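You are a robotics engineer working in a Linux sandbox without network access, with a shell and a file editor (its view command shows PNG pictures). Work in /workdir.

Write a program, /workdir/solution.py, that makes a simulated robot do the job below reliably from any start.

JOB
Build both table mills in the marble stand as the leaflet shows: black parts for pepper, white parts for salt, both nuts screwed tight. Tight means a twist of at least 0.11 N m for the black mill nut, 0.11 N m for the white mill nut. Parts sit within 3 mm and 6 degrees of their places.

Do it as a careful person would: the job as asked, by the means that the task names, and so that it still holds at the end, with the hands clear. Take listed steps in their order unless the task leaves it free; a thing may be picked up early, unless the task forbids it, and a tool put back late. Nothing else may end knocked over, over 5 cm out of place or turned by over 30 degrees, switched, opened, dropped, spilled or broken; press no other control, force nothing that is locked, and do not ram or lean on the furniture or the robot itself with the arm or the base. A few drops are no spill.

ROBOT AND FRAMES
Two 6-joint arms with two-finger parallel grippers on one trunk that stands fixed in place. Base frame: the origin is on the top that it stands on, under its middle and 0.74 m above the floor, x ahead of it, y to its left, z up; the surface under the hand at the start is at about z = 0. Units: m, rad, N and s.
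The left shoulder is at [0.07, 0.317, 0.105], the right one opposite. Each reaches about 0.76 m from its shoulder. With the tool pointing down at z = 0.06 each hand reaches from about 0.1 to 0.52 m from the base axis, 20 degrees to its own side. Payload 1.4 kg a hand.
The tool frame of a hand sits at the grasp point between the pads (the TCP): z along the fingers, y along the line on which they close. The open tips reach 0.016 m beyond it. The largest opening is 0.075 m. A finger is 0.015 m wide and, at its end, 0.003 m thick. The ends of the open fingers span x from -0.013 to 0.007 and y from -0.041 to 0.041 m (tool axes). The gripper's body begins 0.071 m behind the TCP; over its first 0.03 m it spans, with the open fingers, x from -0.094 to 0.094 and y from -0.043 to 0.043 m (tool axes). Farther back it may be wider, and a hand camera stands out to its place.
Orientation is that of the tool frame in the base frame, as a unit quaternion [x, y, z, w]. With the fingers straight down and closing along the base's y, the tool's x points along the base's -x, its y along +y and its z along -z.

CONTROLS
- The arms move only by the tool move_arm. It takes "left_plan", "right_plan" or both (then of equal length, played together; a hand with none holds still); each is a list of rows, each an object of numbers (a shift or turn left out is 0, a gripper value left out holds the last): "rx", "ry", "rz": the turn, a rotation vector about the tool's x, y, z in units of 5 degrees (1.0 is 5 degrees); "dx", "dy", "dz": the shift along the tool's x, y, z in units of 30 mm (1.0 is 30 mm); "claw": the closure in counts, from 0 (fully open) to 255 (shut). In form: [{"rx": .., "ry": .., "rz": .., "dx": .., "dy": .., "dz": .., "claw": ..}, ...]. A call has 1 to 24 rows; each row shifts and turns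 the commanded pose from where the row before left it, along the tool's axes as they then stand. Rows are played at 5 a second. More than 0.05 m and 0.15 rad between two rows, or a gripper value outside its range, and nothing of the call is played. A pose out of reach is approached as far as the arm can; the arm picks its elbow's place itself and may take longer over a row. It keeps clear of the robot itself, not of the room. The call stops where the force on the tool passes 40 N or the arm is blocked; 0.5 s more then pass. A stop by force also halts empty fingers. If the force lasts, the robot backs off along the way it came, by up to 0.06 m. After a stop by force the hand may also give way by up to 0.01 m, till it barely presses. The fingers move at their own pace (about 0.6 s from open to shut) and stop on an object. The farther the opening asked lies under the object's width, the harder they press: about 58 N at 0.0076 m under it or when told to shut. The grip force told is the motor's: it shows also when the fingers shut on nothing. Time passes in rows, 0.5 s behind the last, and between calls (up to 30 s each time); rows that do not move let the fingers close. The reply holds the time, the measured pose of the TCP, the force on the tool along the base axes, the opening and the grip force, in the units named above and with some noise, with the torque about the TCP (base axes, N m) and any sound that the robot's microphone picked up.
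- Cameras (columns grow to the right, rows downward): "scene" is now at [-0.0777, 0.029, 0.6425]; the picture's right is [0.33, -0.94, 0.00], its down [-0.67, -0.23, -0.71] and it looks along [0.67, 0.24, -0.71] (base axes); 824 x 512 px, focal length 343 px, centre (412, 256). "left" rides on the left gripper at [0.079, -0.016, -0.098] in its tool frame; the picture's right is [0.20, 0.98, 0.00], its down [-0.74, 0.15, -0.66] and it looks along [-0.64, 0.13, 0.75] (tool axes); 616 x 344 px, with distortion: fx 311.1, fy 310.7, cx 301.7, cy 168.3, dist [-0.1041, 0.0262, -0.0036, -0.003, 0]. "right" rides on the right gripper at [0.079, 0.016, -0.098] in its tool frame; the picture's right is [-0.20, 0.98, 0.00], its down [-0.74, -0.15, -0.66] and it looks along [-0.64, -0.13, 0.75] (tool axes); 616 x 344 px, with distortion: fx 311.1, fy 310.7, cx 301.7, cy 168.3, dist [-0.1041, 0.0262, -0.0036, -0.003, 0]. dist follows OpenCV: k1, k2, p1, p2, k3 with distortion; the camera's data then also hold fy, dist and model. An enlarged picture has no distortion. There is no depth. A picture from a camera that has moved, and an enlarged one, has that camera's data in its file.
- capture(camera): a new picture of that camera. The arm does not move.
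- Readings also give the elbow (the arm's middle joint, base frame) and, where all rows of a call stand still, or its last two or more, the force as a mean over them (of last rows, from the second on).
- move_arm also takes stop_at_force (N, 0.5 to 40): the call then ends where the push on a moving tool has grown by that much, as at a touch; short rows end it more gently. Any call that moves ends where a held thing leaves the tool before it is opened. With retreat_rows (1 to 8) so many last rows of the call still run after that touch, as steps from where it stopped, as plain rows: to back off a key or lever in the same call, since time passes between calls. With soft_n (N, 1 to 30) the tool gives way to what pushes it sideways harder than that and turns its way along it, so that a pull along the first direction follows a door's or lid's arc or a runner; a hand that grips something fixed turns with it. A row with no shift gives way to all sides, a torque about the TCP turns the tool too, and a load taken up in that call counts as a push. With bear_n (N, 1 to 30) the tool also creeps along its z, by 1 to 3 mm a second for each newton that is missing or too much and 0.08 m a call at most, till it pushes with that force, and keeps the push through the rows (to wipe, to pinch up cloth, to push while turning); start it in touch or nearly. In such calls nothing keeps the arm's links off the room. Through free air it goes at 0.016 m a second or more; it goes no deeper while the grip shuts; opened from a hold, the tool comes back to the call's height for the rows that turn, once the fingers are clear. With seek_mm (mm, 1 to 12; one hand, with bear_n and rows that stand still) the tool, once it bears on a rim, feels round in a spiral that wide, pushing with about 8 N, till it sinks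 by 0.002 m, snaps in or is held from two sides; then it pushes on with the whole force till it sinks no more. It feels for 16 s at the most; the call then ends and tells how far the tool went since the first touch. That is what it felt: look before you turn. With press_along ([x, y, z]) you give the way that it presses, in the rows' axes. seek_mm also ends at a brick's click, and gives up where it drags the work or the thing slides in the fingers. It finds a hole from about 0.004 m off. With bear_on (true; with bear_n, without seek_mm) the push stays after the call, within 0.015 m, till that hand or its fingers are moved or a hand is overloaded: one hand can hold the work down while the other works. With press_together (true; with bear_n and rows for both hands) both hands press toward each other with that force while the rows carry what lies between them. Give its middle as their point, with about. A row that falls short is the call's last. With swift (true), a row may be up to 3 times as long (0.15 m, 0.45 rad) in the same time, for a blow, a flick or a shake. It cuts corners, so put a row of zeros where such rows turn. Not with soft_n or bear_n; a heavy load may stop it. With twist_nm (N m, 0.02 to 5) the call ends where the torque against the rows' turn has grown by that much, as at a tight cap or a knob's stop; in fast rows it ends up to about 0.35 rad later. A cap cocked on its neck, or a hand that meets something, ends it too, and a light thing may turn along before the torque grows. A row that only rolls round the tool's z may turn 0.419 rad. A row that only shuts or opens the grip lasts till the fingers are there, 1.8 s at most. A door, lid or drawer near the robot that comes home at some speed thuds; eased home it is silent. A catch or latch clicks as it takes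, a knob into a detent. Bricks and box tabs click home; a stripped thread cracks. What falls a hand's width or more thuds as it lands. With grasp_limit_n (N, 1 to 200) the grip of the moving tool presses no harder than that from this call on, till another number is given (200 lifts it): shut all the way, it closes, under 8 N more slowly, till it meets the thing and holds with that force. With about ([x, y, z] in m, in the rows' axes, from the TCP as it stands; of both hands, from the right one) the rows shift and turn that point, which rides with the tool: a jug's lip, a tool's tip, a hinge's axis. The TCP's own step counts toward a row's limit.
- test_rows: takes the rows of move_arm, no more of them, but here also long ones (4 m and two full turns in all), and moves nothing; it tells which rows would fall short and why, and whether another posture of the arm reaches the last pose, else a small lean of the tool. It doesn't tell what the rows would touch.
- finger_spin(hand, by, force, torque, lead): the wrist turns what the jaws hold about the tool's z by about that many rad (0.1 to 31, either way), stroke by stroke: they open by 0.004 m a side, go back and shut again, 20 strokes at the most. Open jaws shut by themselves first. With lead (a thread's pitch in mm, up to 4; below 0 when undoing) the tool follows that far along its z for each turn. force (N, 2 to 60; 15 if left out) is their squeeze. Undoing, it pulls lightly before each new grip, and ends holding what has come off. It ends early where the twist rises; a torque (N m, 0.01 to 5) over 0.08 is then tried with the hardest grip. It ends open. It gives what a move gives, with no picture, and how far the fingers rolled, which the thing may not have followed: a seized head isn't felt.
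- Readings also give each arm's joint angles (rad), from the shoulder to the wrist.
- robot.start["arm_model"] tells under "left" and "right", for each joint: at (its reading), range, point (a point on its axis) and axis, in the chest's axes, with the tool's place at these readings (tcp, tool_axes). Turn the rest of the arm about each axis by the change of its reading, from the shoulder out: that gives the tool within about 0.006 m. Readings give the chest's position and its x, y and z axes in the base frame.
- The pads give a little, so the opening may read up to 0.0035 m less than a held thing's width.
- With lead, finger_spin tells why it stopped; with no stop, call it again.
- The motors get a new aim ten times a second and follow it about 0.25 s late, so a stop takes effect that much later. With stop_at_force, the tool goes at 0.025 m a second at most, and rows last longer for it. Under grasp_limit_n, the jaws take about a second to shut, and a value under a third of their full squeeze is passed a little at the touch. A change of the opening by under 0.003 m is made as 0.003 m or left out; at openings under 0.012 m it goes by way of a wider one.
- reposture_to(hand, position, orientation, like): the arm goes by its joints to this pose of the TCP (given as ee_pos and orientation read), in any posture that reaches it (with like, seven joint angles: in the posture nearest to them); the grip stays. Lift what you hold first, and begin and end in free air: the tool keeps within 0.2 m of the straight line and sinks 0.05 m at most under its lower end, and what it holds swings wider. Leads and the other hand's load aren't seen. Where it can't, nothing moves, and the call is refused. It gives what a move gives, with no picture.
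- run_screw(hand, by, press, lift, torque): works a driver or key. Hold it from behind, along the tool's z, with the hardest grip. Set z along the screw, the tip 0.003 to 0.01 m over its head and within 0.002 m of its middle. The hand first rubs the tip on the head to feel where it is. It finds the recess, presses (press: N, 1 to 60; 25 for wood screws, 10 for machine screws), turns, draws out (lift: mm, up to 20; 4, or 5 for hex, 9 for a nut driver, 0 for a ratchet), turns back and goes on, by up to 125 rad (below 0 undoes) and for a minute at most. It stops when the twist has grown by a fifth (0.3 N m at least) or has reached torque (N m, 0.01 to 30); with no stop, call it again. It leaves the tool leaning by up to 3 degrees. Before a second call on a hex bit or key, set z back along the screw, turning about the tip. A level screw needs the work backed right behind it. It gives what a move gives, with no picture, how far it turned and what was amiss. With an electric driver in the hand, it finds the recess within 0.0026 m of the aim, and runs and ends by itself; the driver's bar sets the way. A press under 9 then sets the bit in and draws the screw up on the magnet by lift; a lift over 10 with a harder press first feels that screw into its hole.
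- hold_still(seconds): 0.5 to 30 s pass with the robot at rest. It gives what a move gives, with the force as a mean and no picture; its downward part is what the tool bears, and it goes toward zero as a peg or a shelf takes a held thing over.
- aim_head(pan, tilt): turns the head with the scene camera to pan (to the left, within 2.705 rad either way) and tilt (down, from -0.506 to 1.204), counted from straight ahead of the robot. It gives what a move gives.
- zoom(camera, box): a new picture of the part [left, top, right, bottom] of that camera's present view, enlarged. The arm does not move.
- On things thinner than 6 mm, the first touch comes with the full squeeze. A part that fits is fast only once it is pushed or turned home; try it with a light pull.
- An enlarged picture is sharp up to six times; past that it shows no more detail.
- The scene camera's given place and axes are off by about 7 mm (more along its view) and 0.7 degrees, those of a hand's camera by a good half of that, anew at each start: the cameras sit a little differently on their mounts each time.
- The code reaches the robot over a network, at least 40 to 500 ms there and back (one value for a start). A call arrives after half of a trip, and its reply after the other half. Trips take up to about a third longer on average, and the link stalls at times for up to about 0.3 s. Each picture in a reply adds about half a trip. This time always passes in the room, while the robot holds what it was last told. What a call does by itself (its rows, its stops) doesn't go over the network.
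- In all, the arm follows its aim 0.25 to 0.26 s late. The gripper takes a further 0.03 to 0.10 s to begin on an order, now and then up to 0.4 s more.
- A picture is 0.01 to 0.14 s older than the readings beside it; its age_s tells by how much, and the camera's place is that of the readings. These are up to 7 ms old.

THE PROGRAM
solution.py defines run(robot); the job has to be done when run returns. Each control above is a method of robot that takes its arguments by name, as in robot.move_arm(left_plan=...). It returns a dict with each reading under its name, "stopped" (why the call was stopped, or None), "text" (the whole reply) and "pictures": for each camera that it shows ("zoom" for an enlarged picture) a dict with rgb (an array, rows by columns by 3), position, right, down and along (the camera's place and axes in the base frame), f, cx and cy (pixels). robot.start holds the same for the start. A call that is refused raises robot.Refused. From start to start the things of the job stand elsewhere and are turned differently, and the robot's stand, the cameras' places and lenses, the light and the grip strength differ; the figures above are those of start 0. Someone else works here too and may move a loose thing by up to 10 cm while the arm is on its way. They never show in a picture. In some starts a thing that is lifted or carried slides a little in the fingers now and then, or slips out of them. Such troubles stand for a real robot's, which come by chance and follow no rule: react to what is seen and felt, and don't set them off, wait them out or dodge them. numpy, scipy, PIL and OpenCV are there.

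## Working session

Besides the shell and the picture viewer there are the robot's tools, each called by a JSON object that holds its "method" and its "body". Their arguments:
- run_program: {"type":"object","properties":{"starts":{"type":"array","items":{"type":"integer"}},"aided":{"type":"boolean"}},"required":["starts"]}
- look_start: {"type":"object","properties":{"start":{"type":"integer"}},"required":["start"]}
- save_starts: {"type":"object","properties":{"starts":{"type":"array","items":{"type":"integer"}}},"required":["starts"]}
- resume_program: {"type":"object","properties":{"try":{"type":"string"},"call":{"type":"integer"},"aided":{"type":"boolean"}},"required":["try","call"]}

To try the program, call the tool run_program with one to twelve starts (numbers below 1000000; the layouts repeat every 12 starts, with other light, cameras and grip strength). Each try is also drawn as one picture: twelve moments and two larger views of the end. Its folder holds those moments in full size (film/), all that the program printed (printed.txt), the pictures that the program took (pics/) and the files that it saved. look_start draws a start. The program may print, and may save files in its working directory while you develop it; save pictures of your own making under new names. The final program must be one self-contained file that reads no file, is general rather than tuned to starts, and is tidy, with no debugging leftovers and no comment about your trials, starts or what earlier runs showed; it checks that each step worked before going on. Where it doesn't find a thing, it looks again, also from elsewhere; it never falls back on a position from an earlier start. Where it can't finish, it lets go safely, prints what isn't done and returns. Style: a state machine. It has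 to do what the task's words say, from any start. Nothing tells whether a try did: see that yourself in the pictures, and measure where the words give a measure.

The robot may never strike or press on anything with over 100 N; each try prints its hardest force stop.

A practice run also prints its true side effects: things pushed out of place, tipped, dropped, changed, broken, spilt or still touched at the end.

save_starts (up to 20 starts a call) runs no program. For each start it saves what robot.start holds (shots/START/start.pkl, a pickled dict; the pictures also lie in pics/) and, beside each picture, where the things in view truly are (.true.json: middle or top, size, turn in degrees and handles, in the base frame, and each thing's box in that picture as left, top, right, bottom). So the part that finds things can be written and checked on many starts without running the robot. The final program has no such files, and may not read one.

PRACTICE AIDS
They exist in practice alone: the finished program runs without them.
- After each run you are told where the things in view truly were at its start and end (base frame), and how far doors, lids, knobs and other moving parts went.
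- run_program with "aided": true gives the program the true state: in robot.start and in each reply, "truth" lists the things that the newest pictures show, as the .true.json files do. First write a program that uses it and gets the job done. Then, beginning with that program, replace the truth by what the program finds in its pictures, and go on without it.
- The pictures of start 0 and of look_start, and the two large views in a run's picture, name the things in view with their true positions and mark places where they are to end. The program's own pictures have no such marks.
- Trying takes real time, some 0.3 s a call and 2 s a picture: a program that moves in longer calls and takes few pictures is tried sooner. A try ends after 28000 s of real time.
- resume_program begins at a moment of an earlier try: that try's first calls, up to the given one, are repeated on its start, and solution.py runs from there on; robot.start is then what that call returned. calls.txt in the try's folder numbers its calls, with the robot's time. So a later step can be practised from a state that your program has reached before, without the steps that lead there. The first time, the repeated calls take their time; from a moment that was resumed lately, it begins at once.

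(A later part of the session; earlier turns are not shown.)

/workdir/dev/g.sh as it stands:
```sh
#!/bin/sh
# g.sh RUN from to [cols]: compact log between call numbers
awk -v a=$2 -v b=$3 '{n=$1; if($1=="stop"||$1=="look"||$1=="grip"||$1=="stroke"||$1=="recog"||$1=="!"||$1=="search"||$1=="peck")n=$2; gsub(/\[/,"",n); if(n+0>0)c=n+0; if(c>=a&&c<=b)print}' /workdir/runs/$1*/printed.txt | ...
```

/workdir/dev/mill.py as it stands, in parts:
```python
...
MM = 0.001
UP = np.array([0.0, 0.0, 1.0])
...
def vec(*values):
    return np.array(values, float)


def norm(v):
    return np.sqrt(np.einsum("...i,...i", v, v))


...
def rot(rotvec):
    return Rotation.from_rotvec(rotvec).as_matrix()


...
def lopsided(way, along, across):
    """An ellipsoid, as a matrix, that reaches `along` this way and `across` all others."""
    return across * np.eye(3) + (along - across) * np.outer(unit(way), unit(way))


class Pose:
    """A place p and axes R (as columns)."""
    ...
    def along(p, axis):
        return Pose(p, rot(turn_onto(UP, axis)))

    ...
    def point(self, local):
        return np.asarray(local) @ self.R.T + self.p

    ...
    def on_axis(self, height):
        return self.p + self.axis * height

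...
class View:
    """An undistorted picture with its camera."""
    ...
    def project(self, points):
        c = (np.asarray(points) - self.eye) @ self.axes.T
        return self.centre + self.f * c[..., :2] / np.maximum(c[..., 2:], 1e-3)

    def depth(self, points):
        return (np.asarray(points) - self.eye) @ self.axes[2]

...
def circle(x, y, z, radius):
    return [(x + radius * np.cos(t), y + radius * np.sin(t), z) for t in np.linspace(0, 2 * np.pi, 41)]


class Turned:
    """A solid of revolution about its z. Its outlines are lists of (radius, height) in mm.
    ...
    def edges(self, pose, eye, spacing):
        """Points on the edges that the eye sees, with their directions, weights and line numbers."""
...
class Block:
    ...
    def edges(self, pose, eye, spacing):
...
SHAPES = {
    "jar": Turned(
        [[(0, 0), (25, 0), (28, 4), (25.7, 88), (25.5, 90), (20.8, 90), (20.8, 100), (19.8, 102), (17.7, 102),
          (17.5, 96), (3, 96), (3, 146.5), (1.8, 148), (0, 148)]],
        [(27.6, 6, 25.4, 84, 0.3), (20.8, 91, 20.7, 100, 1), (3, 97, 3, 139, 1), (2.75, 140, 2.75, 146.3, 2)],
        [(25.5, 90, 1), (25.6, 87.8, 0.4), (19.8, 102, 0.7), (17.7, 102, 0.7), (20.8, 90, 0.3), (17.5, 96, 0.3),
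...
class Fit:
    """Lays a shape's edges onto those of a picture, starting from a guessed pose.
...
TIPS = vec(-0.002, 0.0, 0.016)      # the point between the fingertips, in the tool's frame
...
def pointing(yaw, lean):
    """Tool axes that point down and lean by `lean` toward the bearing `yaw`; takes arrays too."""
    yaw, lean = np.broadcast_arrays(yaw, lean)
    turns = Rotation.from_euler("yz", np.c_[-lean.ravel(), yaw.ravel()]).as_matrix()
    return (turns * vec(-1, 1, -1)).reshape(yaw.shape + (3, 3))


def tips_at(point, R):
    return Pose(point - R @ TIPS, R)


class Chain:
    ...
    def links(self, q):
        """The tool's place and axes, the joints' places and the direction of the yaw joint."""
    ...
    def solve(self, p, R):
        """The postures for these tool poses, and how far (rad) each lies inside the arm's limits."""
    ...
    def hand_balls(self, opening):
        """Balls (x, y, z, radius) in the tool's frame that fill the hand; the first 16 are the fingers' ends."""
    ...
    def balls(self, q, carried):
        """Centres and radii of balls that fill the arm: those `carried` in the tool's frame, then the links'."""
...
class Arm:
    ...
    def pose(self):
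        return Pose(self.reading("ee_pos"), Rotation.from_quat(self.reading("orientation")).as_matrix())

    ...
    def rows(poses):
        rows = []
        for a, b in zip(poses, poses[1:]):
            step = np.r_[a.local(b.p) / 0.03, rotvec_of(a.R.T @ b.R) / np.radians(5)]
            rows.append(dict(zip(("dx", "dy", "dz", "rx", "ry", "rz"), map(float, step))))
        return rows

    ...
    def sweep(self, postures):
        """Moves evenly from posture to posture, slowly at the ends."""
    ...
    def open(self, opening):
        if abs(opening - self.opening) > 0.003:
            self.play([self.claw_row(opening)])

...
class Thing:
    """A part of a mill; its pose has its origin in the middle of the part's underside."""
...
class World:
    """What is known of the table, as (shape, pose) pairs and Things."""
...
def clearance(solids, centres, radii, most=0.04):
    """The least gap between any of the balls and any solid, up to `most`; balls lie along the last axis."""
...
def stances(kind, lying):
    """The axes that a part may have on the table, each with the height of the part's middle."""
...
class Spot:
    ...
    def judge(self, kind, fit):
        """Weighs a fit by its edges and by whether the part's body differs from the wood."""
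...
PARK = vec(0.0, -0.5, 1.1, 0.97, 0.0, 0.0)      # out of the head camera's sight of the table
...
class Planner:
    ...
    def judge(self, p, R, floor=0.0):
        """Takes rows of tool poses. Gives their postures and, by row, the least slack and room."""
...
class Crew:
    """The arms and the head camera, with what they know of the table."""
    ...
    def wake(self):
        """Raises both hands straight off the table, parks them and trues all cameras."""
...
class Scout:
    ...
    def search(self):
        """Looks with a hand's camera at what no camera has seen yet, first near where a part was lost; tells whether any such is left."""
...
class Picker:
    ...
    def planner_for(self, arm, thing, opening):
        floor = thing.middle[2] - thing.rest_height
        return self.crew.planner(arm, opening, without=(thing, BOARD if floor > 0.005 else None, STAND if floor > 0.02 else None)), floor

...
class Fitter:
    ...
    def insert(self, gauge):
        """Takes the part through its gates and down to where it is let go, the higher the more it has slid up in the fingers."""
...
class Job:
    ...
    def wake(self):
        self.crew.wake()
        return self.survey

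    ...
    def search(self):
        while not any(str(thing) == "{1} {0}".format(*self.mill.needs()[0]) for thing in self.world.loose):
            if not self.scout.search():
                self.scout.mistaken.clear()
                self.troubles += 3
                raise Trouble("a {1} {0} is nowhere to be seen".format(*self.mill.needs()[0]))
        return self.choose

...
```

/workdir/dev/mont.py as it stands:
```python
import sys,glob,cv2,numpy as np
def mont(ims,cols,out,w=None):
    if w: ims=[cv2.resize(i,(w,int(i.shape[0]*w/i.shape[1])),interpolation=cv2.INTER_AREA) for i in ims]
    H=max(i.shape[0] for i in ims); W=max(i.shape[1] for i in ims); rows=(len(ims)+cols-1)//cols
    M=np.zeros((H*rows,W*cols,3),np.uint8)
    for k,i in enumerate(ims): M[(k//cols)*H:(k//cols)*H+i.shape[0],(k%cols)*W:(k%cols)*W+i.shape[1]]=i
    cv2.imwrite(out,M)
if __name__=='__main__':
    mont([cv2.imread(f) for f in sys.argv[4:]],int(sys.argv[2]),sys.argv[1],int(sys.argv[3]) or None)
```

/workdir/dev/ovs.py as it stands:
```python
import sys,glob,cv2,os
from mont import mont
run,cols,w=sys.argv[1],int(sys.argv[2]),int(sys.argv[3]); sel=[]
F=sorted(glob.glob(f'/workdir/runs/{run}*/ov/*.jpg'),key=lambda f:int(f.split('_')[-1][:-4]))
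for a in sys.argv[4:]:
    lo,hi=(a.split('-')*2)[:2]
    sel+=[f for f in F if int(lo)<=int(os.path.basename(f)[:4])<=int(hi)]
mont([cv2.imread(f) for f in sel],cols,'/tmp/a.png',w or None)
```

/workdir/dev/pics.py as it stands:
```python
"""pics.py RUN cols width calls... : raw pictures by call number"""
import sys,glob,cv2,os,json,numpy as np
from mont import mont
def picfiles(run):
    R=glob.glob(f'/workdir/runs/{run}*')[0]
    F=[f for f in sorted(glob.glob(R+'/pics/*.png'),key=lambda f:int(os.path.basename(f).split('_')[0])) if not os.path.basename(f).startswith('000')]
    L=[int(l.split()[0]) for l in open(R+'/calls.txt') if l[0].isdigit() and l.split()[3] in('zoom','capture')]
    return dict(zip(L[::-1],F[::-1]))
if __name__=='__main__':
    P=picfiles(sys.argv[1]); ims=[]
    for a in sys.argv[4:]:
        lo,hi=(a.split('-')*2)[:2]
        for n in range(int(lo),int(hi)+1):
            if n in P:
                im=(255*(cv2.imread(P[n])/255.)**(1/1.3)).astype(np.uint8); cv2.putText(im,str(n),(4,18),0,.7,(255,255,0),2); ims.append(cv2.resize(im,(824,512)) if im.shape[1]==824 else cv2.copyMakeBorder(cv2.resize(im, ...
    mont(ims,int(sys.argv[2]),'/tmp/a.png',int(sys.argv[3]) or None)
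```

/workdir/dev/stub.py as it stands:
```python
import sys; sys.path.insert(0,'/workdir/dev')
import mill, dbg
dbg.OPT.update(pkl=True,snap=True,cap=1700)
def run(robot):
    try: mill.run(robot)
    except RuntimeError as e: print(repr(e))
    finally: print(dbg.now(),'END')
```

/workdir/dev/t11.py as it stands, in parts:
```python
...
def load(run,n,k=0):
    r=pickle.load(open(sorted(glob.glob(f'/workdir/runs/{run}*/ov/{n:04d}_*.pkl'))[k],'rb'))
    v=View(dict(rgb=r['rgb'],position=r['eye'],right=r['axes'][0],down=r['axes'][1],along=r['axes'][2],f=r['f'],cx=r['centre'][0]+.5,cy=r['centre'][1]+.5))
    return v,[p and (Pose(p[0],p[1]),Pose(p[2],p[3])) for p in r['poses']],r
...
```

{"method": "run_program", "body": {"starts": [2], "aided": true}}

```text
start 2: the program ran to its end; ended at 244 s after 849 calls; force stops 0; side effects: none; picture: runs/023_start2/film.png
truly, at the start (base frame, m): marble mill stand middle [0.304, 0.42, 0.013], turned -92.0 degrees; peppercorn jar middle [0.406, 0.322, 0.074], turned -6.0 degrees; mill spring middle [0.357, 0.159, 0.008], turned -17.0 degrees; black grinding ring middle [0.275, 0.624, 0.012], turned -71.0 degrees; black grinding cone middle [0.127, 0.495, 0.01], turned -115.0 degrees; steel mill crown middle [0.31, 0.053, 0.025], turned -144.0 degrees; rock salt jar middle [0.137, -0.029, 0.074], turned 165.0 degrees; mill spring middle [0.56, 0.514, 0.008], turned 93.0 degrees; white grinding ring middle [0.35, 0.582, 0.012], turned -179.0 degrees; white grinding cone middle [0.393, 0.078, 0.01], turned -159.0 degrees; steel mill crown middle [0.338, 0.236, 0.025], turned 138.0 degrees; white mill nut middle [0.414, 0.225, 0.009], turned 76.0 degrees; red crossbar middle [0.35, -0.25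, 0.021], turned 0.0 degrees; black thumb nut middle [0.415, -0.38, 0.009], turned -180.0 degrees; bar rest middle [0.35, -0.205, 0.007], turned 0.0 degrees; funnel bridge middle [0.35, -0.165, 0.018], turned 0.0 degrees
truly, at the end (base frame, m): marble mill stand middle [0.304, 0.42, 0.013], turned -92.0 degrees; peppercorn jar middle [0.406, 0.322, 0.074], turned -6.0 degrees; mill spring middle [0.357, 0.159, 0.008], turned -17.0 degrees; black grinding ring middle [0.275, 0.624, 0.012], turned -71.0 degrees; black grinding cone middle [0.127, 0.495, 0.01], turned -115.0 degrees; steel mill crown middle [0.31, 0.053, 0.025], turned -144.0 degrees; rock salt jar middle [0.137, -0.029, 0.074], turned 165.0 degrees; mill spring middle [0.56, 0.514, 0.008], turned 93.0 degrees; white grinding ring middle [0.35, 0.582, 0.012], turned -179.0 degrees; white grinding cone middle [0.393, 0.078, 0.01], turned -159.0 degrees; steel mill crown middle [0.338, 0.236, 0.025], turned 138.0 degrees; white mill nut middle [0.414, 0.225, 0.009], turned 76.0 degrees
(0.124, 0.389, 0.012) 0.054
-0.40 |xxx      xxxxxxooooxxxxooooxxxxxxxxx|
-0.25 |xxx      xxxxxxxoooxxxxxxoxxxxxxxxxx|
-0.10 |xx       xxxxxxxxooxxxxxxxxxxxxxxxxx|
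 0.05 |x          xxxxxxxxxxxxxxxxxxxxxxxxx|
 0.20 |            xxxxxxxxxxxxxxxxxxxxxxxx|
 0.35 |              xxxxxxxxxxxxxxxxxxxx  |
 0.50 |               xxxxxxxxxxxxxxxxxx   |
 0.65 |                 xxxx      xxxx     |
(0.124, 0.389, 0.012) 0.0
-0.40 |xxx      xxxxooooooxxxxooooooooooxxx|
-0.25 |xxx      xxxxooooooxxxxxxooooooooxxx|
-0.10 |xx       xxxxooooooxxxxxxxoooooooxxx|
 0.05 |x          xxooooooxxxxxxxoooooxxxxx|
 0.20 |            xxoooxxxxxxxxxxoxxxxxoox|
 0.35 |              oxxxxxxxxxxxxxxxxxoo  |
 0.50 |               xxxxxxxxxxxxxxxxxo   |
 0.65 |                 xxxx      xxxx     |
(0.124, 0.354, 0.005) 0.046
-0.40 |x       xxxxxxxxxxxxxxxxxxxxxxxxxxxx|
-0.25 |x       xxxxxxxxxxxxxxxxxxxxxxxxxxxx|
-0.10 |         xxxxxxxxxxxxxxxxxxxxxxxxxxx|
 0.05 |         xxxxxxxxxxxxxxxxxxxxxxxxxxx|
 0.20 |           xxxxxxxxxxxxxxxxxxxxxxx  |
 0.35 |            xxxxxxxxxxxxxxxxxxxxx   |
 0.50 |               xxx         xxx      |
 0.65 |                 x         x        |
(0.124, 0.354, 0.005) 0.0
-0.40 |x       xxxxxxxxxxxxxxxxxooooxxxxxxx|
-0.25 |x       xxxxxxxxxxxxxxxxxooooxxxxxxx|
-0.10 |         xxxxxxxxxxxxxxxxooxxxxxxxxx|
 0.05 |         xxxxxxxxxxxxxxxxxxxxxxxxxxx|
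 0.20 |           xxxxxxxxxxxxxxxxxxxxxxx  |
 0.35 |            xxxxxxxxxxxxxxxxxxxxx   |
 0.50 |               xxx         xxx      |
 0.65 |                 x         x        |
(0.11, 0.335, 0.005) 0.0
-0.40 |      xxxxxxxxxxxxxxxxxxxxxxxxxxxxxx|
-0.25 |        xxxxxxxxxxxxxxxxxxxxxxxxxxxx|
-0.10 |          xxxxxxxxxxxxxxxxxxxxxxxx  |
 0.05 |           xxxxxxxxxxxxxxxxxxxxxx   |
 0.20 |          xxxxxxxxxxxxxxxxxxxxxxxx  |
 0.35 |             xx              xx     |
 0.50 |                                    |
 0.65 |                                    |
```

```bash
cd /workdir/dev; cat > e5.py <<'E'
import sys; sys.path.insert(0,'/workdir/dev')
import mill, pickle, numpy as np, re
from mill import *
def run(robot):
    crew=Crew(robot); crew.wake(); rng=np.random.default_rng(2)
    data=[]
    for arm,op,N in ((crew.left,.038,700),(crew.left,0.,300),(crew.right,.038,150)):
        arm.open(op); hb=arm.chain.hand_balls(op); n=0
        if arm is crew.right:
            crew.left.sweep([crew.left.posture,PARK+vec(1.0,0,0,0,0,0)])
        for it in range(200000):
            spot=vec(.124,.354,.008 if op else .017)+rng.normal(0,.004,3)*vec(1,1,0)
            yaw,lean,side=rng.uniform((-np.pi,-.9,-.9),(np.pi,1.1,.9))
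            R=pointing(yaw,lean)@rot(vec(side,0,0)); g=tips_at(spot,R)
            q,s=arm.chain.solve(g.p,g.R)
            if s<0.03: continue
            c,r=arm.chain.balls(q,hb)
            if (c[6:,2]-r[6:]).min()<-.002: continue
            if op and abs(R[2,1])>.5: continue
            if clearance(World.BODY,c[None,:-2],r[:-2])[0]<-0.002: continue
            q0=arm.posture
            poses=[arm.pose]+[Pose(*arm.chain.links(q0+(q-q0)*t)[:2]) for t in (.2,.4,.6,.8,.9,1)]
            t=robot.test_rows(**{arm.name+'_plan':arm.rows(poses)})['text']
            m=re.search(r'short: row ([\d, ]+)',t); bad=bool(m) and '6' in m.group(1)
            data.append((q,op,bad,t,arm.name,spot,yaw,lean,side)); n+=1
            if n>=N: break
        print(arm.name,op,n,it,sum(not d[2] for d in data[-n:]))
    pickle.dump(data,open('self.pkl','wb'))
E
cp e5.py ../solution.py
```

```text
(no output)
```

{"method": "run_program", "body": {"starts": [2], "aided": true}}

```text
start 2: the program ran to its end; ended at 318 s after 1028 calls; force stops 0; side effects: none; picture: runs/024_start2/film.png
truly, at the start (base frame, m): marble mill stand middle [0.304, 0.42, 0.013], turned -92.0 degrees; peppercorn jar middle [0.406, 0.322, 0.074], turned -6.0 degrees; mill spring middle [0.357, 0.159, 0.008], turned -17.0 degrees; black grinding ring middle [0.275, 0.624, 0.012], turned -71.0 degrees; black grinding cone middle [0.127, 0.495, 0.01], turned -115.0 degrees; steel mill crown middle [0.31, 0.053, 0.025], turned -144.0 degrees; rock salt jar middle [0.137, -0.029, 0.074], turned 165.0 degrees; mill spring middle [0.56, 0.514, 0.008], turned 93.0 degrees; white grinding ring middle [0.35, 0.582, 0.012], turned -179.0 degrees; white grinding cone middle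 [0.393, 0.078, 0.01], turned -159.0 degrees; steel mill crown middle [0.338, 0.236, 0.025], turned 138.0 degrees; white mill nut middle [0.414, 0.225, 0.009], turned 76.0 degrees; red crossbar middle [0.35, -0.25, 0.021], turned 0.0 degrees; black thumb nut middle [0.415, -0.38, 0.009], turned -180.0 degrees; bar rest middle [0.35, -0.205, 0.007], turned 0.0 degrees; funnel bridge middle [0.35, -0.165, 0.018], turned 0.0 degrees
truly, at the end (base frame, m): marble mill stand middle [0.304, 0.42, 0.013], turned -92.0 degrees; peppercorn jar middle [0.406, 0.322, 0.074], turned -6.0 degrees; mill spring middle [0.357, 0.159, 0.008], turned -17.0 degrees; black grinding ring middle [0.275, 0.624, 0.012], turned -71.0 degrees; black grinding cone middle [0.127, 0.495, 0.01], turned -115.0 degrees; steel mill crown middle [0.31, 0.053, 0.025], turned -144.0 degrees; rock salt jar middle [0.137, -0.029, 0.074], turned 165.0 degrees; mill spring middle [0.56, 0.514, 0.008], turned 93.0 degrees; white grinding ring middle [0.35, 0.582, 0.012], turned -179.0 degrees; white grinding cone middle [0.393, 0.078, 0.01], turned -159.0 degrees; steel mill crown middle [0.338, 0.236, 0.025], turned 138.0 degrees; white mill nut middle [0.414, 0.225, 0.009], turned 76.0 degrees
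left 0.038 700 7603 374
left 0.0 300 1301 196
right 0.038 9 199999 8
```

```bash
cd /workdir/dev; cp stub.py ../solution.py; cat > t23.py <<'E'
import pickle,numpy as np,cv2
D=pickle.load(open('/workdir/runs/024_start2/self.pkl','rb'))
for name,op in(('left',.038),('left',0.),('right',.038)):
    A=np.array([(*d[6:9],d[2],*d[5][:2]) for d in D if d[4]==name and d[1]==op]); ok=A[A[:,3]==0]
    print(name,op,len(A),len(ok))
    s=ok[np.argsort(np.abs(ok[:,2]))][:14]
    print(np.round(s[:,[0,1,2,4,5]],3))
    for lo in np.arange(0,.9,.1):
        m=(np.abs(A[:,2])>=lo)&(np.abs(A[:,2])<lo+.1); print(round(lo,1),m.sum(),(A[m,3]==0).sum(),end=' | ')
    print()
E
python t23.py
```

```text
left 0.038 700 374
[[ 3.200e-02 -6.910e-01 -1.000e-03  1.250e-01  3.600e-01]
 [ 1.013e+00 -6.300e-01  3.000e-03  1.270e-01  3.570e-01]
 [ 4.460e-01 -6.360e-01  5.000e-03  1.200e-01  3.620e-01]
 [ 1.286e+00 -4.220e-01 -7.000e-03  1.240e-01  3.560e-01]
 [ 1.084e+00 -6.500e-01 -2.400e-02  1.260e-01  3.620e-01]
 [ 1.264e+00 -5.770e-01 -3.500e-02  1.280e-01  3.470e-01]
 [ 9.580e-01 -6.580e-01  5.600e-02  1.250e-01  3.570e-01]
 [ 4.700e-01 -6.650e-01 -6.300e-02  1.290e-01  3.630e-01]
 [ 1.187e+00 -6.920e-01  6.600e-02  1.230e-01  3.560e-01]
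 [-3.510e-01 -1.900e-01  7.400e-02  1.270e-01  3.560e-01]
 [ 2.330e-01 -6.540e-01 -8.000e-02  1.250e-01  3.540e-01]
 [ 2.320e-01 -5.820e-01  9.400e-02  1.250e-01  3.570e-01]
 [ 1.471e+00 -6.620e-01 -9.700e-02  1.270e-01  3.550e-01]
 [-4.010e-01 -6.020e-01  1.000e-01  1.280e-01  3.580e-01]]
0.0 67 13 | 0.1 99 37 | 0.2 125 61 | 0.3 162 82 | 0.4 154 114 | 0.5 87 65 | 0.6 6 2 | 0.7 0 0 | 0.8 0 0 | 
left 0.0 300 196
[[ 1.526e+00 -5.420e-01 -1.000e-03  1.220e-01  3.570e-01]
 [ 1.651e+00 -4.730e-01  7.000e-03  1.310e-01  3.580e-01]
 [ 8.810e-01 -6.480e-01  3.400e-02  1.210e-01  3.560e-01]
 [ 1.972e+00 -5.050e-01 -4.500e-02  1.310e-01  3.550e-01]
 [ 2.310e-01 -6.500e-01 -5.900e-02  1.300e-01  3.550e-01]
 [ 1.969e+00 -6.770e-01 -6.000e-02  1.280e-01  3.560e-01]
 [ 1.190e+00 -7.240e-01 -9.200e-02  1.260e-01  3.560e-01]
 [ 5.400e-02 -7.830e-01 -1.100e-01  1.220e-01  3.590e-01]
 [ 2.570e-01 -6.350e-01  1.180e-01  1.200e-01  3.510e-01]
 [ 1.864e+00 -4.110e-01 -1.460e-01  1.250e-01  3.570e-01]
 [-8.900e-01 -2.560e-01  1.500e-01  1.260e-01  3.600e-01]
 [ 1.407e+00 -3.250e-01  1.530e-01  1.230e-01  3.560e-01]
 [ 2.251e+00 -3.800e-01 -1.540e-01  1.240e-01  3.650e-01]
 [-8.700e-01 -4.070e-01  1.540e-01  1.250e-01  3.570e-01]]
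0.0 18 7 | 0.1 33 12 | 0.2 37 27 | 0.3 39 26 | 0.4 25 14 | 0.5 40 32 | 0.6 41 28 | 0.7 42 32 | 0.8 25 18 | 
right 0.038 9 8
[[-0.513 -0.599 -0.306  0.124  0.352]
 [-0.464 -0.588 -0.369  0.126  0.352]
 [ 1.433  0.81  -0.516  0.131  0.353]
 [ 1.369  0.785 -0.538  0.127  0.357]
 [ 1.428  0.812 -0.556  0.127  0.352]
 [ 1.245  0.744 -0.561  0.133  0.357]
 [ 1.175  0.766 -0.657  0.132  0.35 ]
 [ 1.145  0.753 -0.665  0.129  0.352]]
0.0 0 0 | 0.1 0 0 | 0.2 0 0 | 0.3 2 2 | 0.4 0 0 | 0.5 5 4 | 0.6 2 2 | 0.7 0 0 | 0.8 0 0 | 
```

```bash
cd /workdir/dev; cat t17.py | head -30; ls ../runs/021_start2/snap; python pics.py 021_start2 2 616 390-393; python - <<'E'
import pickle,numpy as np,mill
from mill import *
np.set_printoptions(precision=3,suppress=True)
j=pickle.load(open('/workdir/runs/021_start2/snap/407.pkl','rb'))
for s,p in j.world.room: print(p.point(s.corners).tolist() if len(s.corners)==8 else '')
for s,p in j.world.clutter: c=p.point(s.corners); print(c.min(0),c.max(0))
E
```

```text
import pickle,sys,numpy as np,mill
from mill import *
np.set_printoptions(precision=1,suppress=True,linewidth=170)
for f,kind in(('018_start5/snap/444.pkl',('cone','white')),('018_start0/snap/404.pkl',('spring','steel'))):
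    job=pickle.load(open('../runs/'+f,'rb')); w=job.world
    t=[t for t in w.loose if (t.kind,t.colour)==kind][0]
    old=Planner.judge
    def j(self,p,R,floor=0.):
        q,slack,room=r=old(self,p,R,floor); print(len(p),(slack>.04).sum(),(room>-.5).sum())
        for i in np.argsort(-room)[:15:5]:
            c,rad=self.chain.balls(q[i],self.carried); best=[]
            for s,pp in self.solids+[(t.shape,t.pose)]:
                g=(s.gap(pp,c.reshape(-1,3)).reshape(c.shape[:2])-rad)[:4 if s is t.shape else 9,:-2]; k=np.unravel_index(g.argmin(),g.shape)
                best.append((g.min(),type(s).__name__,round(getattr(s,'height',0)*1000),k,self.carried[k[1]]*1000 if k[1]<len(self.carried) else 'link'))
            best.sort(key=lambda b:b[0]); z=R[i,0,:,2]
            print(f'  room {room[i]*1000:.0f} slack {slack[i]:.2f} yaw {bearing(R[i,0,:,1])-np.pi/2:.2f} lean {np.arcsin(-R[i,0,2,0]):.2f}',[(round(b[0]*1000),b[1],b[2],int(b[3][0]),b[4]) for b in best[:2]])
        return r
    Planner.judge=j
    job.picker.push(job.crew.left,t); Planner.judge=old
140.pkl
169.pkl
225.pkl
297.pkl
304.pkl
335.pkl
352.pkl
386.pkl
404.pkl
426.pkl
446.pkl
466.pkl
54.pkl
92.pkl
97.pklTraceback (most recent call last):
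  File "<stdin>", line 4, in <module>
FileNotFoundError: [Errno 2] No such file or directory: '/workdir/runs/021_start2/snap/407.pkl'
```

View /tmp/a.png

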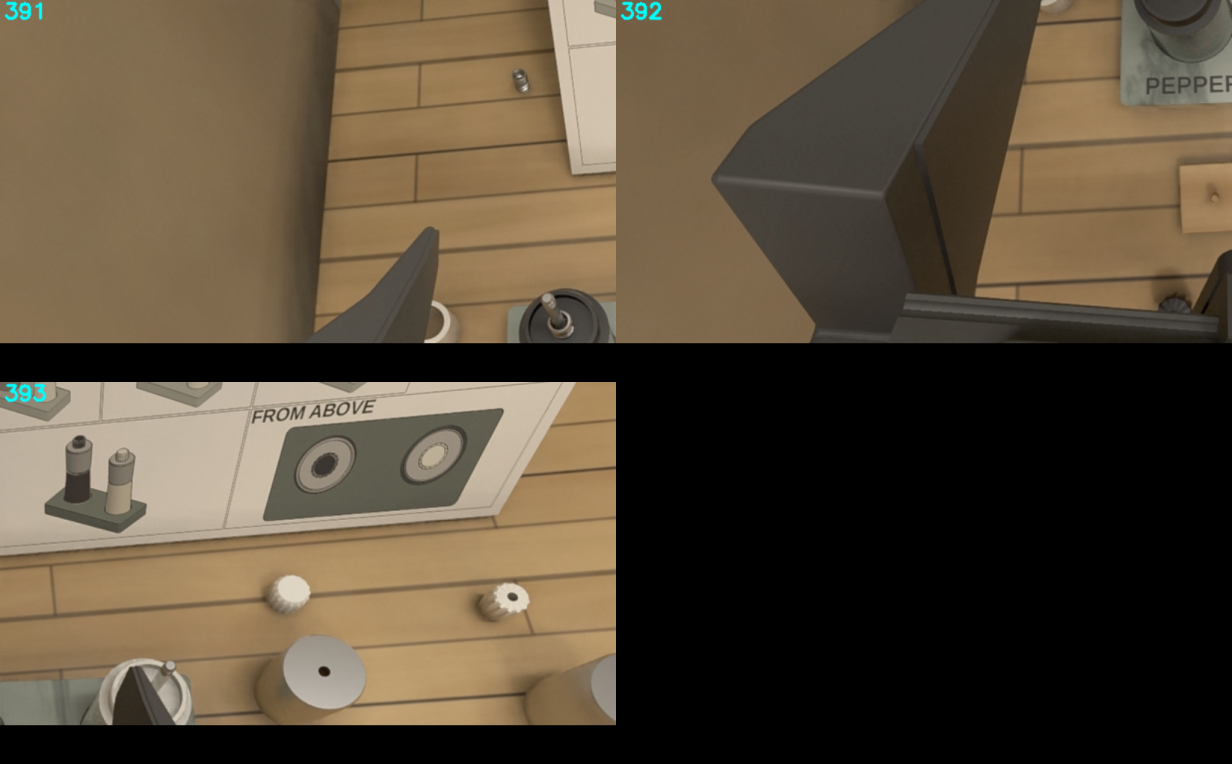

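```bash
cd /workdir/dev; cat > t24.py <<'E'
import pickle,numpy as np,mill
from mill import *
np.set_printoptions(precision=3,suppress=True,linewidth=170)
j=pickle.load(open('/workdir/runs/021_start2/snap/404.pkl','rb')); w=j.world
for s,p in w.room: c=p.point(s.corners); print(c.min(0),c.max(0), c[:4].tolist() if len(c)==8 and c[:,2].max()<.5 else '')
for s,p in w.clutter: c=p.point(s.corners); print(c.min(0),c.max(0))
arm=j.crew.left
for xy in((.56,.514),(.5737,.538)):
    t=Thing('spring','steel',Pose((*xy,0))); w.loose=[x for x in w.loose if x.kind!='spring']+[t]
    pl,_=j.picker.planner_for(arm,t,.028)
    rng=np.random.default_rng(0)
    yaw,lean,side=rng.uniform((-np.pi,-.7,-.4),(np.pi,.7,.4),(20000,3)).T
    R=pointing(yaw,lean)@rot(side[:,None]*vec(1,0,0)); p=t.pose.on_axis(.011)-R@TIPS
    ways=[p-R[...,2]*b for b in np.linspace(0,.08,5)]+[p+UP*.03]
    q,s,room=pl.judge(np.stack(ways,1),R[:,None])
    print(xy,(s>.04).sum(),(room>-.003).sum())
    for sel in (np.abs(side)<.05,np.abs(side)<.2,np.abs(side)<.5):
        i=np.nonzero(sel)[0]; i=i[np.argsort(-room[i])[:3]]
        print(np.c_[yaw,lean,side,s,room][i])
E
python t24.py; python - <<'E'
import json,glob
for f in glob.glob('/workdir/shots/2/*.true.json')+glob.glob('/workdir/shots/14/*.true.json')+glob.glob('/workdir/shots/2/pics/*.true.json'):
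    for o in json.load(open(f)):
        if 'leaf' in o['name']: print(f,o)
E
```

```text
[-0.4   0.68  0.  ] [1.2 1.4 1. ] 
[ 0.663 -1.4    0.   ] [1.4 1.4 1. ] 
[ 0.484 -1.01   0.   ] [ 0.684 -0.292  0.265] [[0.484, -1.0095, 0.0], [0.634, -1.0095, 0.265], [0.6839999999999999, -1.0095, 0.265], [0.6839999999999999, -1.0095, 0.0]]
[0.476 0.056 0.   ] [0.676 0.487 0.265] [[0.47600000000000003, 0.05550000000000001, 0.0], [0.626, 0.05550000000000001, 0.265], [0.676, 0.05550000000000001, 0.265], [0.676, 0.05550000000000001, 0.0]]
[ 0.172 -0.425  0.   ] [ 0.2   -0.391  0.035]
[ 0.187 -0.435  0.   ] [ 0.205 -0.417  0.035]
[ 0.175 -0.563  0.   ] [ 0.231 -0.508  0.035]
[ 0.244 -0.544  0.   ] [ 0.373 -0.314  0.035]
[ 0.403 -0.477  0.   ] [ 0.435 -0.447  0.035]
[ 0.403 -0.405  0.   ] [ 0.445 -0.367  0.035]
[ 0.27  -0.208  0.   ] [ 0.462 -0.136  0.035]
[ 0.266 -0.281  0.   ] [ 0.468 -0.239  0.035]
[ 0.245 -0.539  0.   ] [ 0.372 -0.315  0.21 ]
(0.56, 0.514) 2861 14
[[ 2.573 -0.429 -0.045  0.075 -0.005]
 [ 2.478 -0.454  0.047  0.138 -0.01 ]
 [ 2.489 -0.4    0.011  0.138 -0.011]]
[[ 2.573 -0.429 -0.045  0.075 -0.005]
 [ 2.469 -0.499  0.05   0.152 -0.007]
 [ 2.483 -0.486  0.064  0.125 -0.008]]
[[ 1.275  0.086  0.389  0.346 -0.   ]
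 [ 0.019  0.682  0.347  0.531 -0.   ]
 [ 0.09   0.619  0.371  0.464 -0.   ]]
(0.5737, 0.538) 2063 110
[[ 0.016  0.646  0.043  0.809  0.   ]
 [-0.024  0.635  0.039  0.761 -0.001]
 [ 0.031  0.673  0.019  0.902 -0.002]]
[[0.017 0.621 0.193 0.525 0.014]
 [0.008 0.599 0.188 0.443 0.013]
 [0.077 0.67  0.199 0.721 0.012]]
[[0.112 0.538 0.236 0.187 0.014]
 [0.008 0.618 0.203 0.477 0.014]
 [0.017 0.621 0.193 0.525 0.014]]Traceback (most recent call last):
  File "<stdin>", line 4, in <module>
TypeError: string indices must be integers, not 'str'
```

```bash
cd /workdir/dev; cat > t25.py <<'E'
import glob,re,numpy as np,collections
S=collections.defaultdict(list)
for f in sorted(glob.glob('/workdir/runs/02[01]*/printed.txt')):
    buf=[]
    for l in open(f):
        s=l.strip()
        if re.match(r'\d+ G',s):
            t=re.search(r'true \[(.*?)\]',s)
            if not t: continue
            t=np.array(t.group(1).split(),float)[:3]
            for c,v,b,p in re.findall(r' ([lrs])\[([^\]]*)\](\d\.\d\d)/(\d\.\d\d)',s):
                buf.append((c,float(b),float(p),np.linalg.norm(np.array(v.split(),float)-t),f.split('/')[-2],s.split()[0]))
        elif s.endswith('is in place'):
            for b in buf: S[s.split()[1],b[0]].append(b[1:])
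            buf=[]
        elif s.endswith('tight'):
            for b in buf: S['screw',b[0]].append(b[1:])
            buf=[]
for k,v in sorted(S.items()):
    A=np.array([x[:3] for x in v]); print(k,len(A),'base',np.percentile(A[:,0],[0,5,50]).round(2),'part',np.percentile(A[:,1],[0,5,50]).round(2),'err',np.percentile(A[:,2],[50,90,100]).round(1),[(x[3][1:],x[4],x[0],x[1],round(x[2])) for x in v if x[2]>6 and 'start7' not in x[3]][:5])
E
python t25.py; python - <<'E'
import pickle,re
D=pickle.load(open('/workdir/runs/024_start2/self.pkl','rb'))+pickle.load(open('/workdir/runs/023_start2/self.pkl','rb'))
print(set(d[3].split('(')[0] for d in D))
E
```

```text
('cone', 'l') 73 base [0.66 0.66 0.78] part [0.59 0.62 0.72] err [2.4 3.2 4.8] []
('cone', 'r') 73 base [0.6  0.69 0.82] part [0.51 0.63 0.75] err [0.8 1.3 2. ] []
('crown', 'l') 88 base [0.48 0.57 0.75] part [0.63 0.73 0.84] err [ 1.2  4.5 21.9] [('21_start11', '576', 0.51, 0.85, 22), ('21_start11', '580', 0.5, 0.85, 21), ('21_start11', '584', 0.48, 0.77, 18)]
('crown', 'r') 67 base [0.53 0.6  0.7 ] part [0.48 0.57 0.74] err [1.7 2.5 4.1] []
('jar', 'r') 85 base [0.78 0.79 0.91] part [0.57 0.6  0.73] err [2.  3.7 5.3] []
('jar', 's') 93 base [0.73 0.77 0.87] part [0.43 0.49 0.64] err [1.3 2.  4.4] []
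('nut', 'l') 63 base [0.64 0.67 0.74] part [0.68 0.72 0.78] err [1.  1.8 2.2] []
('nut', 'r') 63 base [0.62 0.67 0.75] part [0.54 0.59 0.72] err [1.3 2.4 3.4] []
('ring', 'l') 78 base [0.64 0.67 0.75] part [0.62 0.69 0.78] err [0.9 1.5 8.1] [('20_start6', '393', 0.79, 0.79, 7), ('20_start8', '546', 0.72, 0.79, 8)]
('ring', 'r') 71 base [0.44 0.67 0.78] part [0.45 0.68 0.83] err [0.9 1.8 2.5] []
('screw', 'l') 249 base [0.71 0.76 0.79] part [0.51 0.65 0.75] err [1.  1.7 3.1] []
('spring', 'l') 187 base [0.51 0.65 0.73] part [0.46 0.57 0.68] err [  2.3   8.8 117.3] [('20_start8', '296', 0.83, 0.65, 6), ('20_start8', '299', 0.84, 0.6, 8), ('20_start8', '302', 0.82, 0.63, 8), ('20_start8', '305', 0.58, 0.7, 8), ('20_start8', '314', 0.51, 0.62, 10)]
('spring', 'r') 135 base [0.46 0.64 0.85] part [0.36 0.42 0.58] err [1.2 3.9 9.2] [('20_start8', '305', 0.74, 0.59, 8)]
{'left hand would fall short: row 6 ', 'every row is in reach', 'left hand would fall short: row 5, 6 ', 'left hand would fall short: row 4, 5, 6 ', 'right hand would fall short: row 6 '}
```

```bash
cd /workdir/dev; sh g.sh 021_start7 404 720 150 | grep -v "peck.*MISS" | awk 'NR<=6 || NR>=22' | head -75; sh g.sh 021_start7 1405 1450 150 | head -20
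```

```text
 404 G [0.4 -0.6 148.1] 3.8 true [0. -1. 148. 0. 2.] l[0.4 -0.6 148.1]0.71/0.64 r nopart e[-0.6 0. 147.9]
 grip 407 [2.3 0.7 26.8] -> [4.4 0.4 26.5] [-0.5 0. -0.9] w 0.011 0.68
 408 G [-1.2 0.4 154.8] 0.7 true [-2. 1. 155. 1. 0.] l[-1.2 0.4 154.8]0.66/0.68 r nopart e[-4.2 1.2 154.7]
 412 G [-0.7 0.7 147.5] 2.1 true [0. 0. 148. 1. 3.] l[0.6 0.5 147.2]0.71/0.65 r[-1.4 0.8 146.2]0.84/0.39 h0.22[0.6 0.5 147.2] e[5.6 -1.8 148.1]
 grip 415 [3.6 0.4 26.4] -> [2.1 0.8 26.7] [-0.5 -0. -0.9] w 0.011 0.66
 416 G [-1.8 -0.1 149.6] 4.2 true [0. 0. 148. 1. 2.] l[1.2 -0.8 148.5]0.71/0.66 r[-2.6 -0.3 148.5]0.85/0.42 h0.26[1.2 -0.8 148.5] e[-1.9 0.1 147.3]
 468 G [-3.2 1.3 145.1] 0.6 true [3. 0. 141. 3. 1.] l[3.5 -0.3 141.6]0.67/0.65 r[-3.8 1.7 144.6]0.83/0.46 h0.29[3.5 -0.3 141.6] e[0.4 1.1 144.8]
 472 G [-1.6 1. 143.3] 0.7 true [5. 0. 140. 3. 3.] l[2.8 -0.2 140.5]0.69/0.68 r[-1.5 0.6 144.7]0.86/0.46 h0.24[2.8 -0.2 140.5] e[0.8 0.9 144.3]
 476 G [-1. 0.8 143.4] 1.4 true [7. 0. 140. 3. 6.] l[3.3 -0.3 140.9]0.69/0.67 r[-0.9 0.9 144.7]0.85/0.36 h0.23[3.3 -0.3 140.9] e[3.7 0.6 144.8]
 480 G [4. -0.7 141.7] 2.0 true [9. 0. 140. 3. 7.] l[4. -0.7 141.7]0.68/0.68 r nopart e[2.2 1.4 144.1]
 484 G [3.8 -0.5 142.6] 1.7 true [9. 1. 141. 3. 7.] l[3.8 -0.5 142.6]0.69/0.66 r nopart e[2.9 0.4 143.2]
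 488 G [3.8 -0.6 145.5] 1.5 true [9. 2. 145. 4. 6.] l[3.8 -0.6 145.5]0.71/0.65 r nopart e[2.3 1.1 145.5]
 492 G [3.4 -0.4 144.8] 1.5 true [9. 1. 145. 5. 6.] l[3.4 -0.4 144.8]0.70/0.65 r nopart e[3.3 0. 145.1]
 496 G [3.5 -0.4 140.3] 2.7 true [11. 0. 139. 4. 8.] l[3.5 -0.4 140.3]0.70/0.68 r nopart e[6.8 -1.7 139.3]
 500 G [3.4 -0.3 140.3] 3.2 true [11. 1. 139. 4. 8.] l[3.4 -0.3 140.3]0.70/0.64 r nopart e[5. -1. 140.5]
 504 G [0.6 0.5 132.7] 1.1 true [5. 3. 134. 7. 4.] l[1. 0.7 133.8]0.65/0.72 r[-1.1 0.4 129.1]0.65/0.45 h0.27[1. 0.7 133.8] e[-6.6 4.7 133.3]
 peck 504 ok [0.5 0.5] play 0.7 next [1.5 1.]
 no mill in right 509
 509 G [-0.3 -0.9 95.6] 1.6 true [0. -1. 96. 0. 0.] l[-0.3 -1. 95.6]0.53/0.72
the spring of the pepper mill is in place
[512 t538 cpu78] PICK left steel spring [142.8 -196.7 8.] lean 0.6
 recog 515 spring+1.0:0.80/0.79 spring+1.0:0.79/0.77 pale 0.91 off [8.2 9.8 -5.4]
 look 517 0.76 [-0.5 -1. 59.]
 look 519 0.68 [4.1 -1.7 37.2]
 look 521 0.72 [2.4 -0.4 25.8]
 look 523 0.72 [3.8 -0.5 24.8]
 grip 526 [3.8 0. 24.8] -> [5.6 0.4 24.9] [-0.6 0. -0.8] w 0.0118 0.7
[526 t558 cpu79] DELIVER
 ! 527 ['heard: thud']
 stop 527 row 7 : the held thing left the to [0.9 -1.6 0.3]
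deliver: the left arm stopped in row 7 (left hand): the held thing left the tool
[527 t561 cpu79] RECOVER
[528 t562 cpu79] SURVEY
 stand [298.3 164.9] -86.0 lack [] clutter 6 crs0.82 crs0.81 nub0.75 cob0.77 cow0.81 nuw0.83 riw0.90 rib0.91 sps0.58L
[558 t567 cpu87] PICK right steel spring [197.6 -65.4 6.3] lying lean -0.5
 recog 562 spring-0.0:0.66/0.64 spring+0.0:0.65/0.62 spring+0.1:0.64/0.61 spring+0.1:0.62/0.59 pale 0.77 off [11.6 14.7 10.8]
[564 t603 cpu87] PICK right steel spring [209.3 -50.7 6.3] lying lean 0.65
 recog 567 spring+0.1:0.56/0.53 spring+0.0:0.51/0.48 spring+0.0:0.50/0.46 spring-0.0:0.46/0.42 pale 0.88 off [-8.6 34.9 9.9]
[569 t614 cpu88] PICK left steel spring [200.7 -15.8 6.3] lying lean None
 shove steel spring
 recog 573 spring-0.0:0.58/0.55 spring+1.0:0.55/0.53 spring-0.1:0.56/0.53 spring+0.0:0.53/0.49 pale 0.75 off [-10.1 -15.7 -0.2]
[579 t636 cpu90] SURVEY
 stand [298.3 164.9] -86.0 lack [] clutter 6 crs0.81 crs0.81 nub0.75 cob0.76 cow0.82 nuw0.83 riw0.90 rib0.91 sps0.59L
[609 t641 cpu98] PICK right steel spring [187.6 -81.7 6.3] lying lean -0.5
 recog 613 spring+1.0:0.57/0.55 spring+0.0:0.58/0.54 spring+0.1:0.57/0.53 spring+0.0:0.53/0.49 pale 0.58 off [6. 18.6 -6.7]
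[615 t675 cpu98] PICK left steel spring [193.5 -63. 8.] lean 0.35
 recog 618 spring-0.0:0.73/0.71 spring+0.0:0.47/0.43 spring-0.0:0.47/0.43 spring+1.0:0.46/0.42 pale 0.75 off [2.3 -4.1 -5.3]
[620 t688 cpu99] PICK right steel spring [195.9 -67.2 6.3] lying lean -0.5
 recog 623 spring-0.0:0.64/0.61 spring+0.1:0.63/0.61 spring-0.0:0.55/0.51 spring+1.0:0.50/0.47 pale 0.66 off [-0.8 3.3 0.5]
 look 625 0.59 [8.7 -0.9 51.4]
 look 627 0.58 [6.7 -1.1 32.6]
 look 629 0.48 [4. -2.4 22.3]
 look 631 0.51 [3.1 -0.2 20.2]
 look 633 0.54 [-1. -1.3 22.8]
pick: the fingers did not get round the steel spring
[633 t705 cpu100] RECOVER
[634 t708 cpu100] SURVEY
 stand [298.3 164.9] -86.0 lack [] clutter 6 crs0.82 crs0.81 nub0.76 cob0.78 cow0.81 nuw0.82 riw0.90 rib0.91 sps0.58L
[664 t712 cpu108] PICK right steel spring [187.5 -81.7 6.3] lying lean -0.5
 recog 667 spring-0.0:0.61/0.57 spring+0.1:0.57/0.53 spring+1.0:0.55/0.52 spring+0.0:0.51/0.46 pale 0.58 off [6.4 17.7 -12.7]
[669 t745 cpu108] PICK right steel spring [193.9 -64. 6.3] lying lean 0.65
 recog 672 spring+0.0:0.66/0.64 spring+0.0:0.60/0.57 spring+1.0:0.59/0.56 spring-0.1:0.50/0.45 pale 0.81 off [-4.3 -3.1 -1.3]
 look 674 0.74 [-2.5 1.5 46.1]
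 look 676 0.71 [0.9 2.4 23.4]
 look 678 0.77 [5.8 1.1 10.3]
 look 680 0.79 [5.8 1. 9.8]
 look 682 0.78 [5.5 0.9 9.7]
 grip 685 [5.5 0. 9.7] -> [4.6 0.9 9.4] [-0.8 0. 0.6] w 0.011 0.65
[685 t767 cpu110] DELIVER
 stop 688 row 13 (right hand): the force on [0.3 -0.5 0.1]
[690 t782 cpu110] SURVEY
 stand [298.3 164.9] -86.0 lack [] clutter 6 crs0.81 crs0.82 nub0.74 cob0.77 cow0.82 nuw0.82 riw0.90 rib0.91 sps0.72
[713 t787 cpu116] PICK left steel spring [169.4 -119.5 8.] lean 0.4
 recog 716 spring+1.0:0.77/0.76 spring+1.0:0.74/0.73 spring-0.0:0.64/0.62 spring+0.0:0.43/0.38 pale 1.36 off [7.8 11.3 -4.8]
 look 718 0.72 [0.9 2.1 59.4]
 recog 1407 nut+1.0:0.87/0.89 nut+1.0:0.87/0.88 nut-1.0:0.58/0.57 cone+1.0:0.39/0.36 pale 2.4 off [-5.1 1.9 -3.2]
 look 1409 0.87 [-2. -2. 55.]
 look 1411 0.78 [-2.5 -1.6 33.3]
 look 1413 0.77 [-0.5 -0.6 20.7]
 grip 1416 [-0.5 0. 20.7] -> [-0.5 0. 20.7] [-0.3 -0. -0.9] w 0.0249 None
[1416 t1784 cpu183] DELIVER
 stop 1417 row 1 : the held thing left the to [1.1 0.5 1.1]
deliver: the left arm stopped in row 1 (left hand): the held thing left the tool
[1417 t1786 cpu183] RECOVER
[1419 t1790 cpu183] SURVEY
 stand [298.6 164.7] -86.0 lack [] clutter 6 nuw0.83
[1433 t1794 cpu186] PICK left white nut [524. 306. 8.5] lean 0.35
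 recog 1436 nut+1.0:0.86/0.87 nut+1.0:0.86/0.87 nut-1.0:0.57/0.57 cone+1.0:0.45/0.43 pale 2.61 off [-5.5 2. -3.8]
 look 1438 0.84 [-2.5 -2.8 55.4]
 look 1440 0.74 [-2. 0.2 32.7]
 look 1442 0.74 [-0.7 -0.1 19.9]
 grip 1445 [-0.7 0. 19.9] -> [-0. 0.1 19.4] [-0.3 -0. -0.9] w 0.0249 0.8
[1445 t1820 cpu187] DELIVER
```

```bash
cd /workdir/dev; python ovs.py 021_start7 4 390 562 567 573 613 618 623 625 633 667 672 678 1416
```

```text
(no output)
```

View /tmp/a.png

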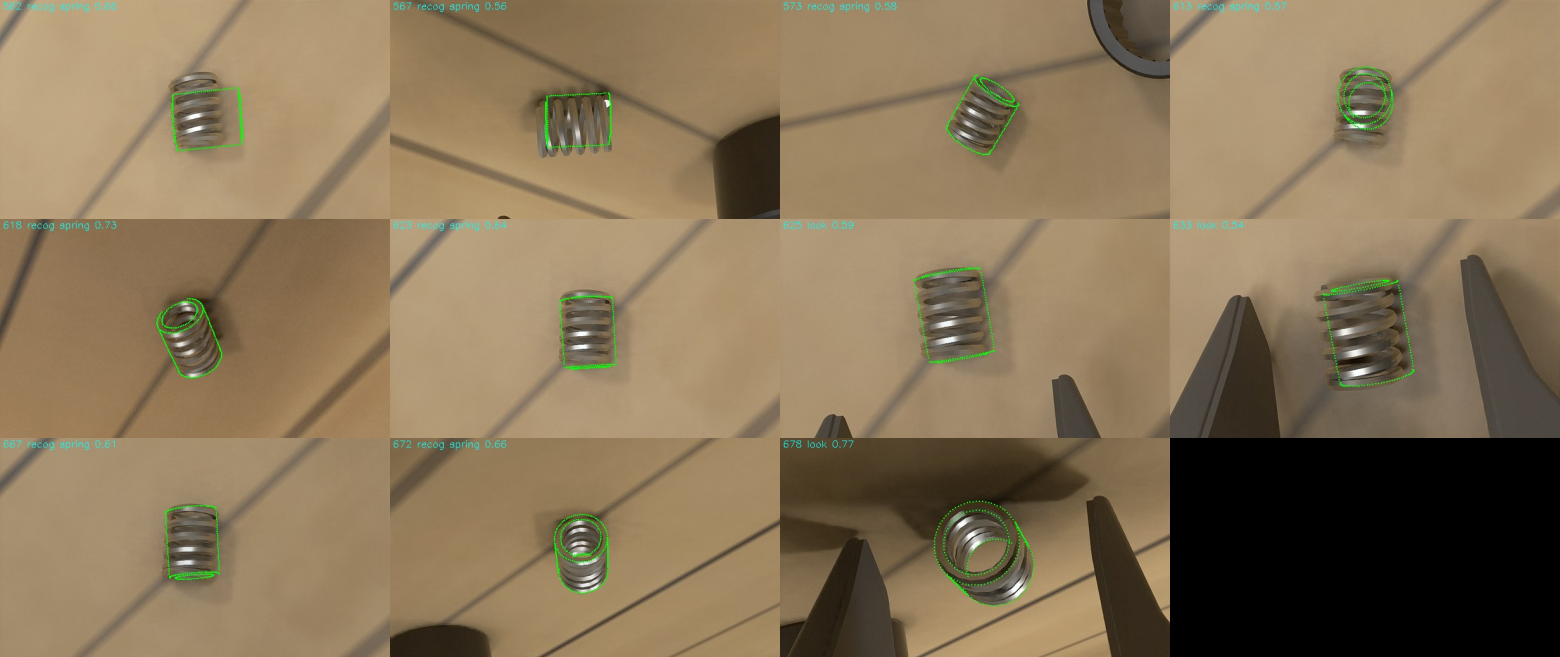

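```bash
cd /workdir/dev; cat > t26.py <<'E'
import pickle,glob,sys,numpy as np,cv2,mill
from mill import *
from mont import mont
def load(f,k=1):
    d=pickle.load(open(f,'rb')); rgb=d['rgb'].astype(np.float32)
    if k!=1: rgb=cv2.resize(cv2.GaussianBlur(rgb,(0,0),.3*k),None,fx=1/k,fy=1/k,interpolation=cv2.INTER_AREA)
    return View(dict(rgb=rgb,position=d['eye'],right=d['axes'][0],down=d['axes'][1],along=d['axes'][2],f=d['f']/k,cx=(d['centre'][0]+.5)/k,cy=(d['centre'][1]+.5)/k)),d
S=SHAPES['spring']
mode=sys.argv[1]
if 'c' in mode: S=Turned(S.section,S.walls,S.rims+[(6.15,z,.35) for z in (3,5.5,8,10.5,13)],reversible=True)
if 'n' in mode: S=Turned(S.section,S.walls,S.rims+[(6.15,z,-.4) for z in (-2,18)],reversible=True)
ims=[]
F=[glob.glob(f'/workdir/runs/021_start7/ov/{n:04d}_*.pkl')[0] for n in(562,567,573,613,618,623,667,672,212,242)]+[f for f in sorted(glob.glob('/workdir/runs/02[01]_start[248]/ov/*.pkl')) if pickle.load(open(f,'rb'))['txt'].startswith('recog spring')][:10]
for f in F:
    full,d=load(f); gp,gR,p,R=d['poses'][0]; mid=p+R[:,2]*.008
    scale=full.f/full.depth(mid)*MM
    view,_=load(f,scale/float(sys.argv[2]) if len(sys.argv)>2 else 1)
    fits=[]
    for ly in(0,1):
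        for axis,h in stances('spring',ly):
            fits.append(Fit(view,S,Pose.along(mid-axis*.008,axis),lopsided(mid-view.eye,.005,.004),vec(.07,.07,.2)).run(1))
    fits.sort(key=lambda f:-f.evidence); b=fits[0]
    alt=next((g for g in fits if abs(g.pose.axis@b.pose.axis)<.8),b)
    im=full.rgb[:,:,::-1].astype(np.uint8).copy()
    for u in full.project(SHAPES['spring'].edges(b.pose,full.eye,.0007)[0]): cv2.circle(im,tuple(np.round(u).astype(int)),1,(0,255,0),-1)
    c=np.round(full.project(mid)).astype(int); im=np.pad(im,((100,100),(100,100),(0,0)))[c[1]:c[1]+200,c[0]:c[0]+200].copy()
    cv2.putText(im,f'{b.score:.2f} alt {alt.score:.2f}',(2,14),0,.5,(255,255,0)); ims.append(im)
cv2.imwrite(f'/tmp/m_{mode}.png',np.vstack([np.hstack(ims[i:i+9]) for i in(0,9)]))
E
python t26.py b 1.3; python t26.py c; python t26.py cn; python -c "
import cv2,numpy as np
cv2.imwrite('/tmp/a.png',cv2.resize(np.vstack([cv2.imread(f'/tmp/m_{m}.png') for m in('b','c','cn')]),None,fx=.85,fy=.85))"
```

```text
(no output)
```

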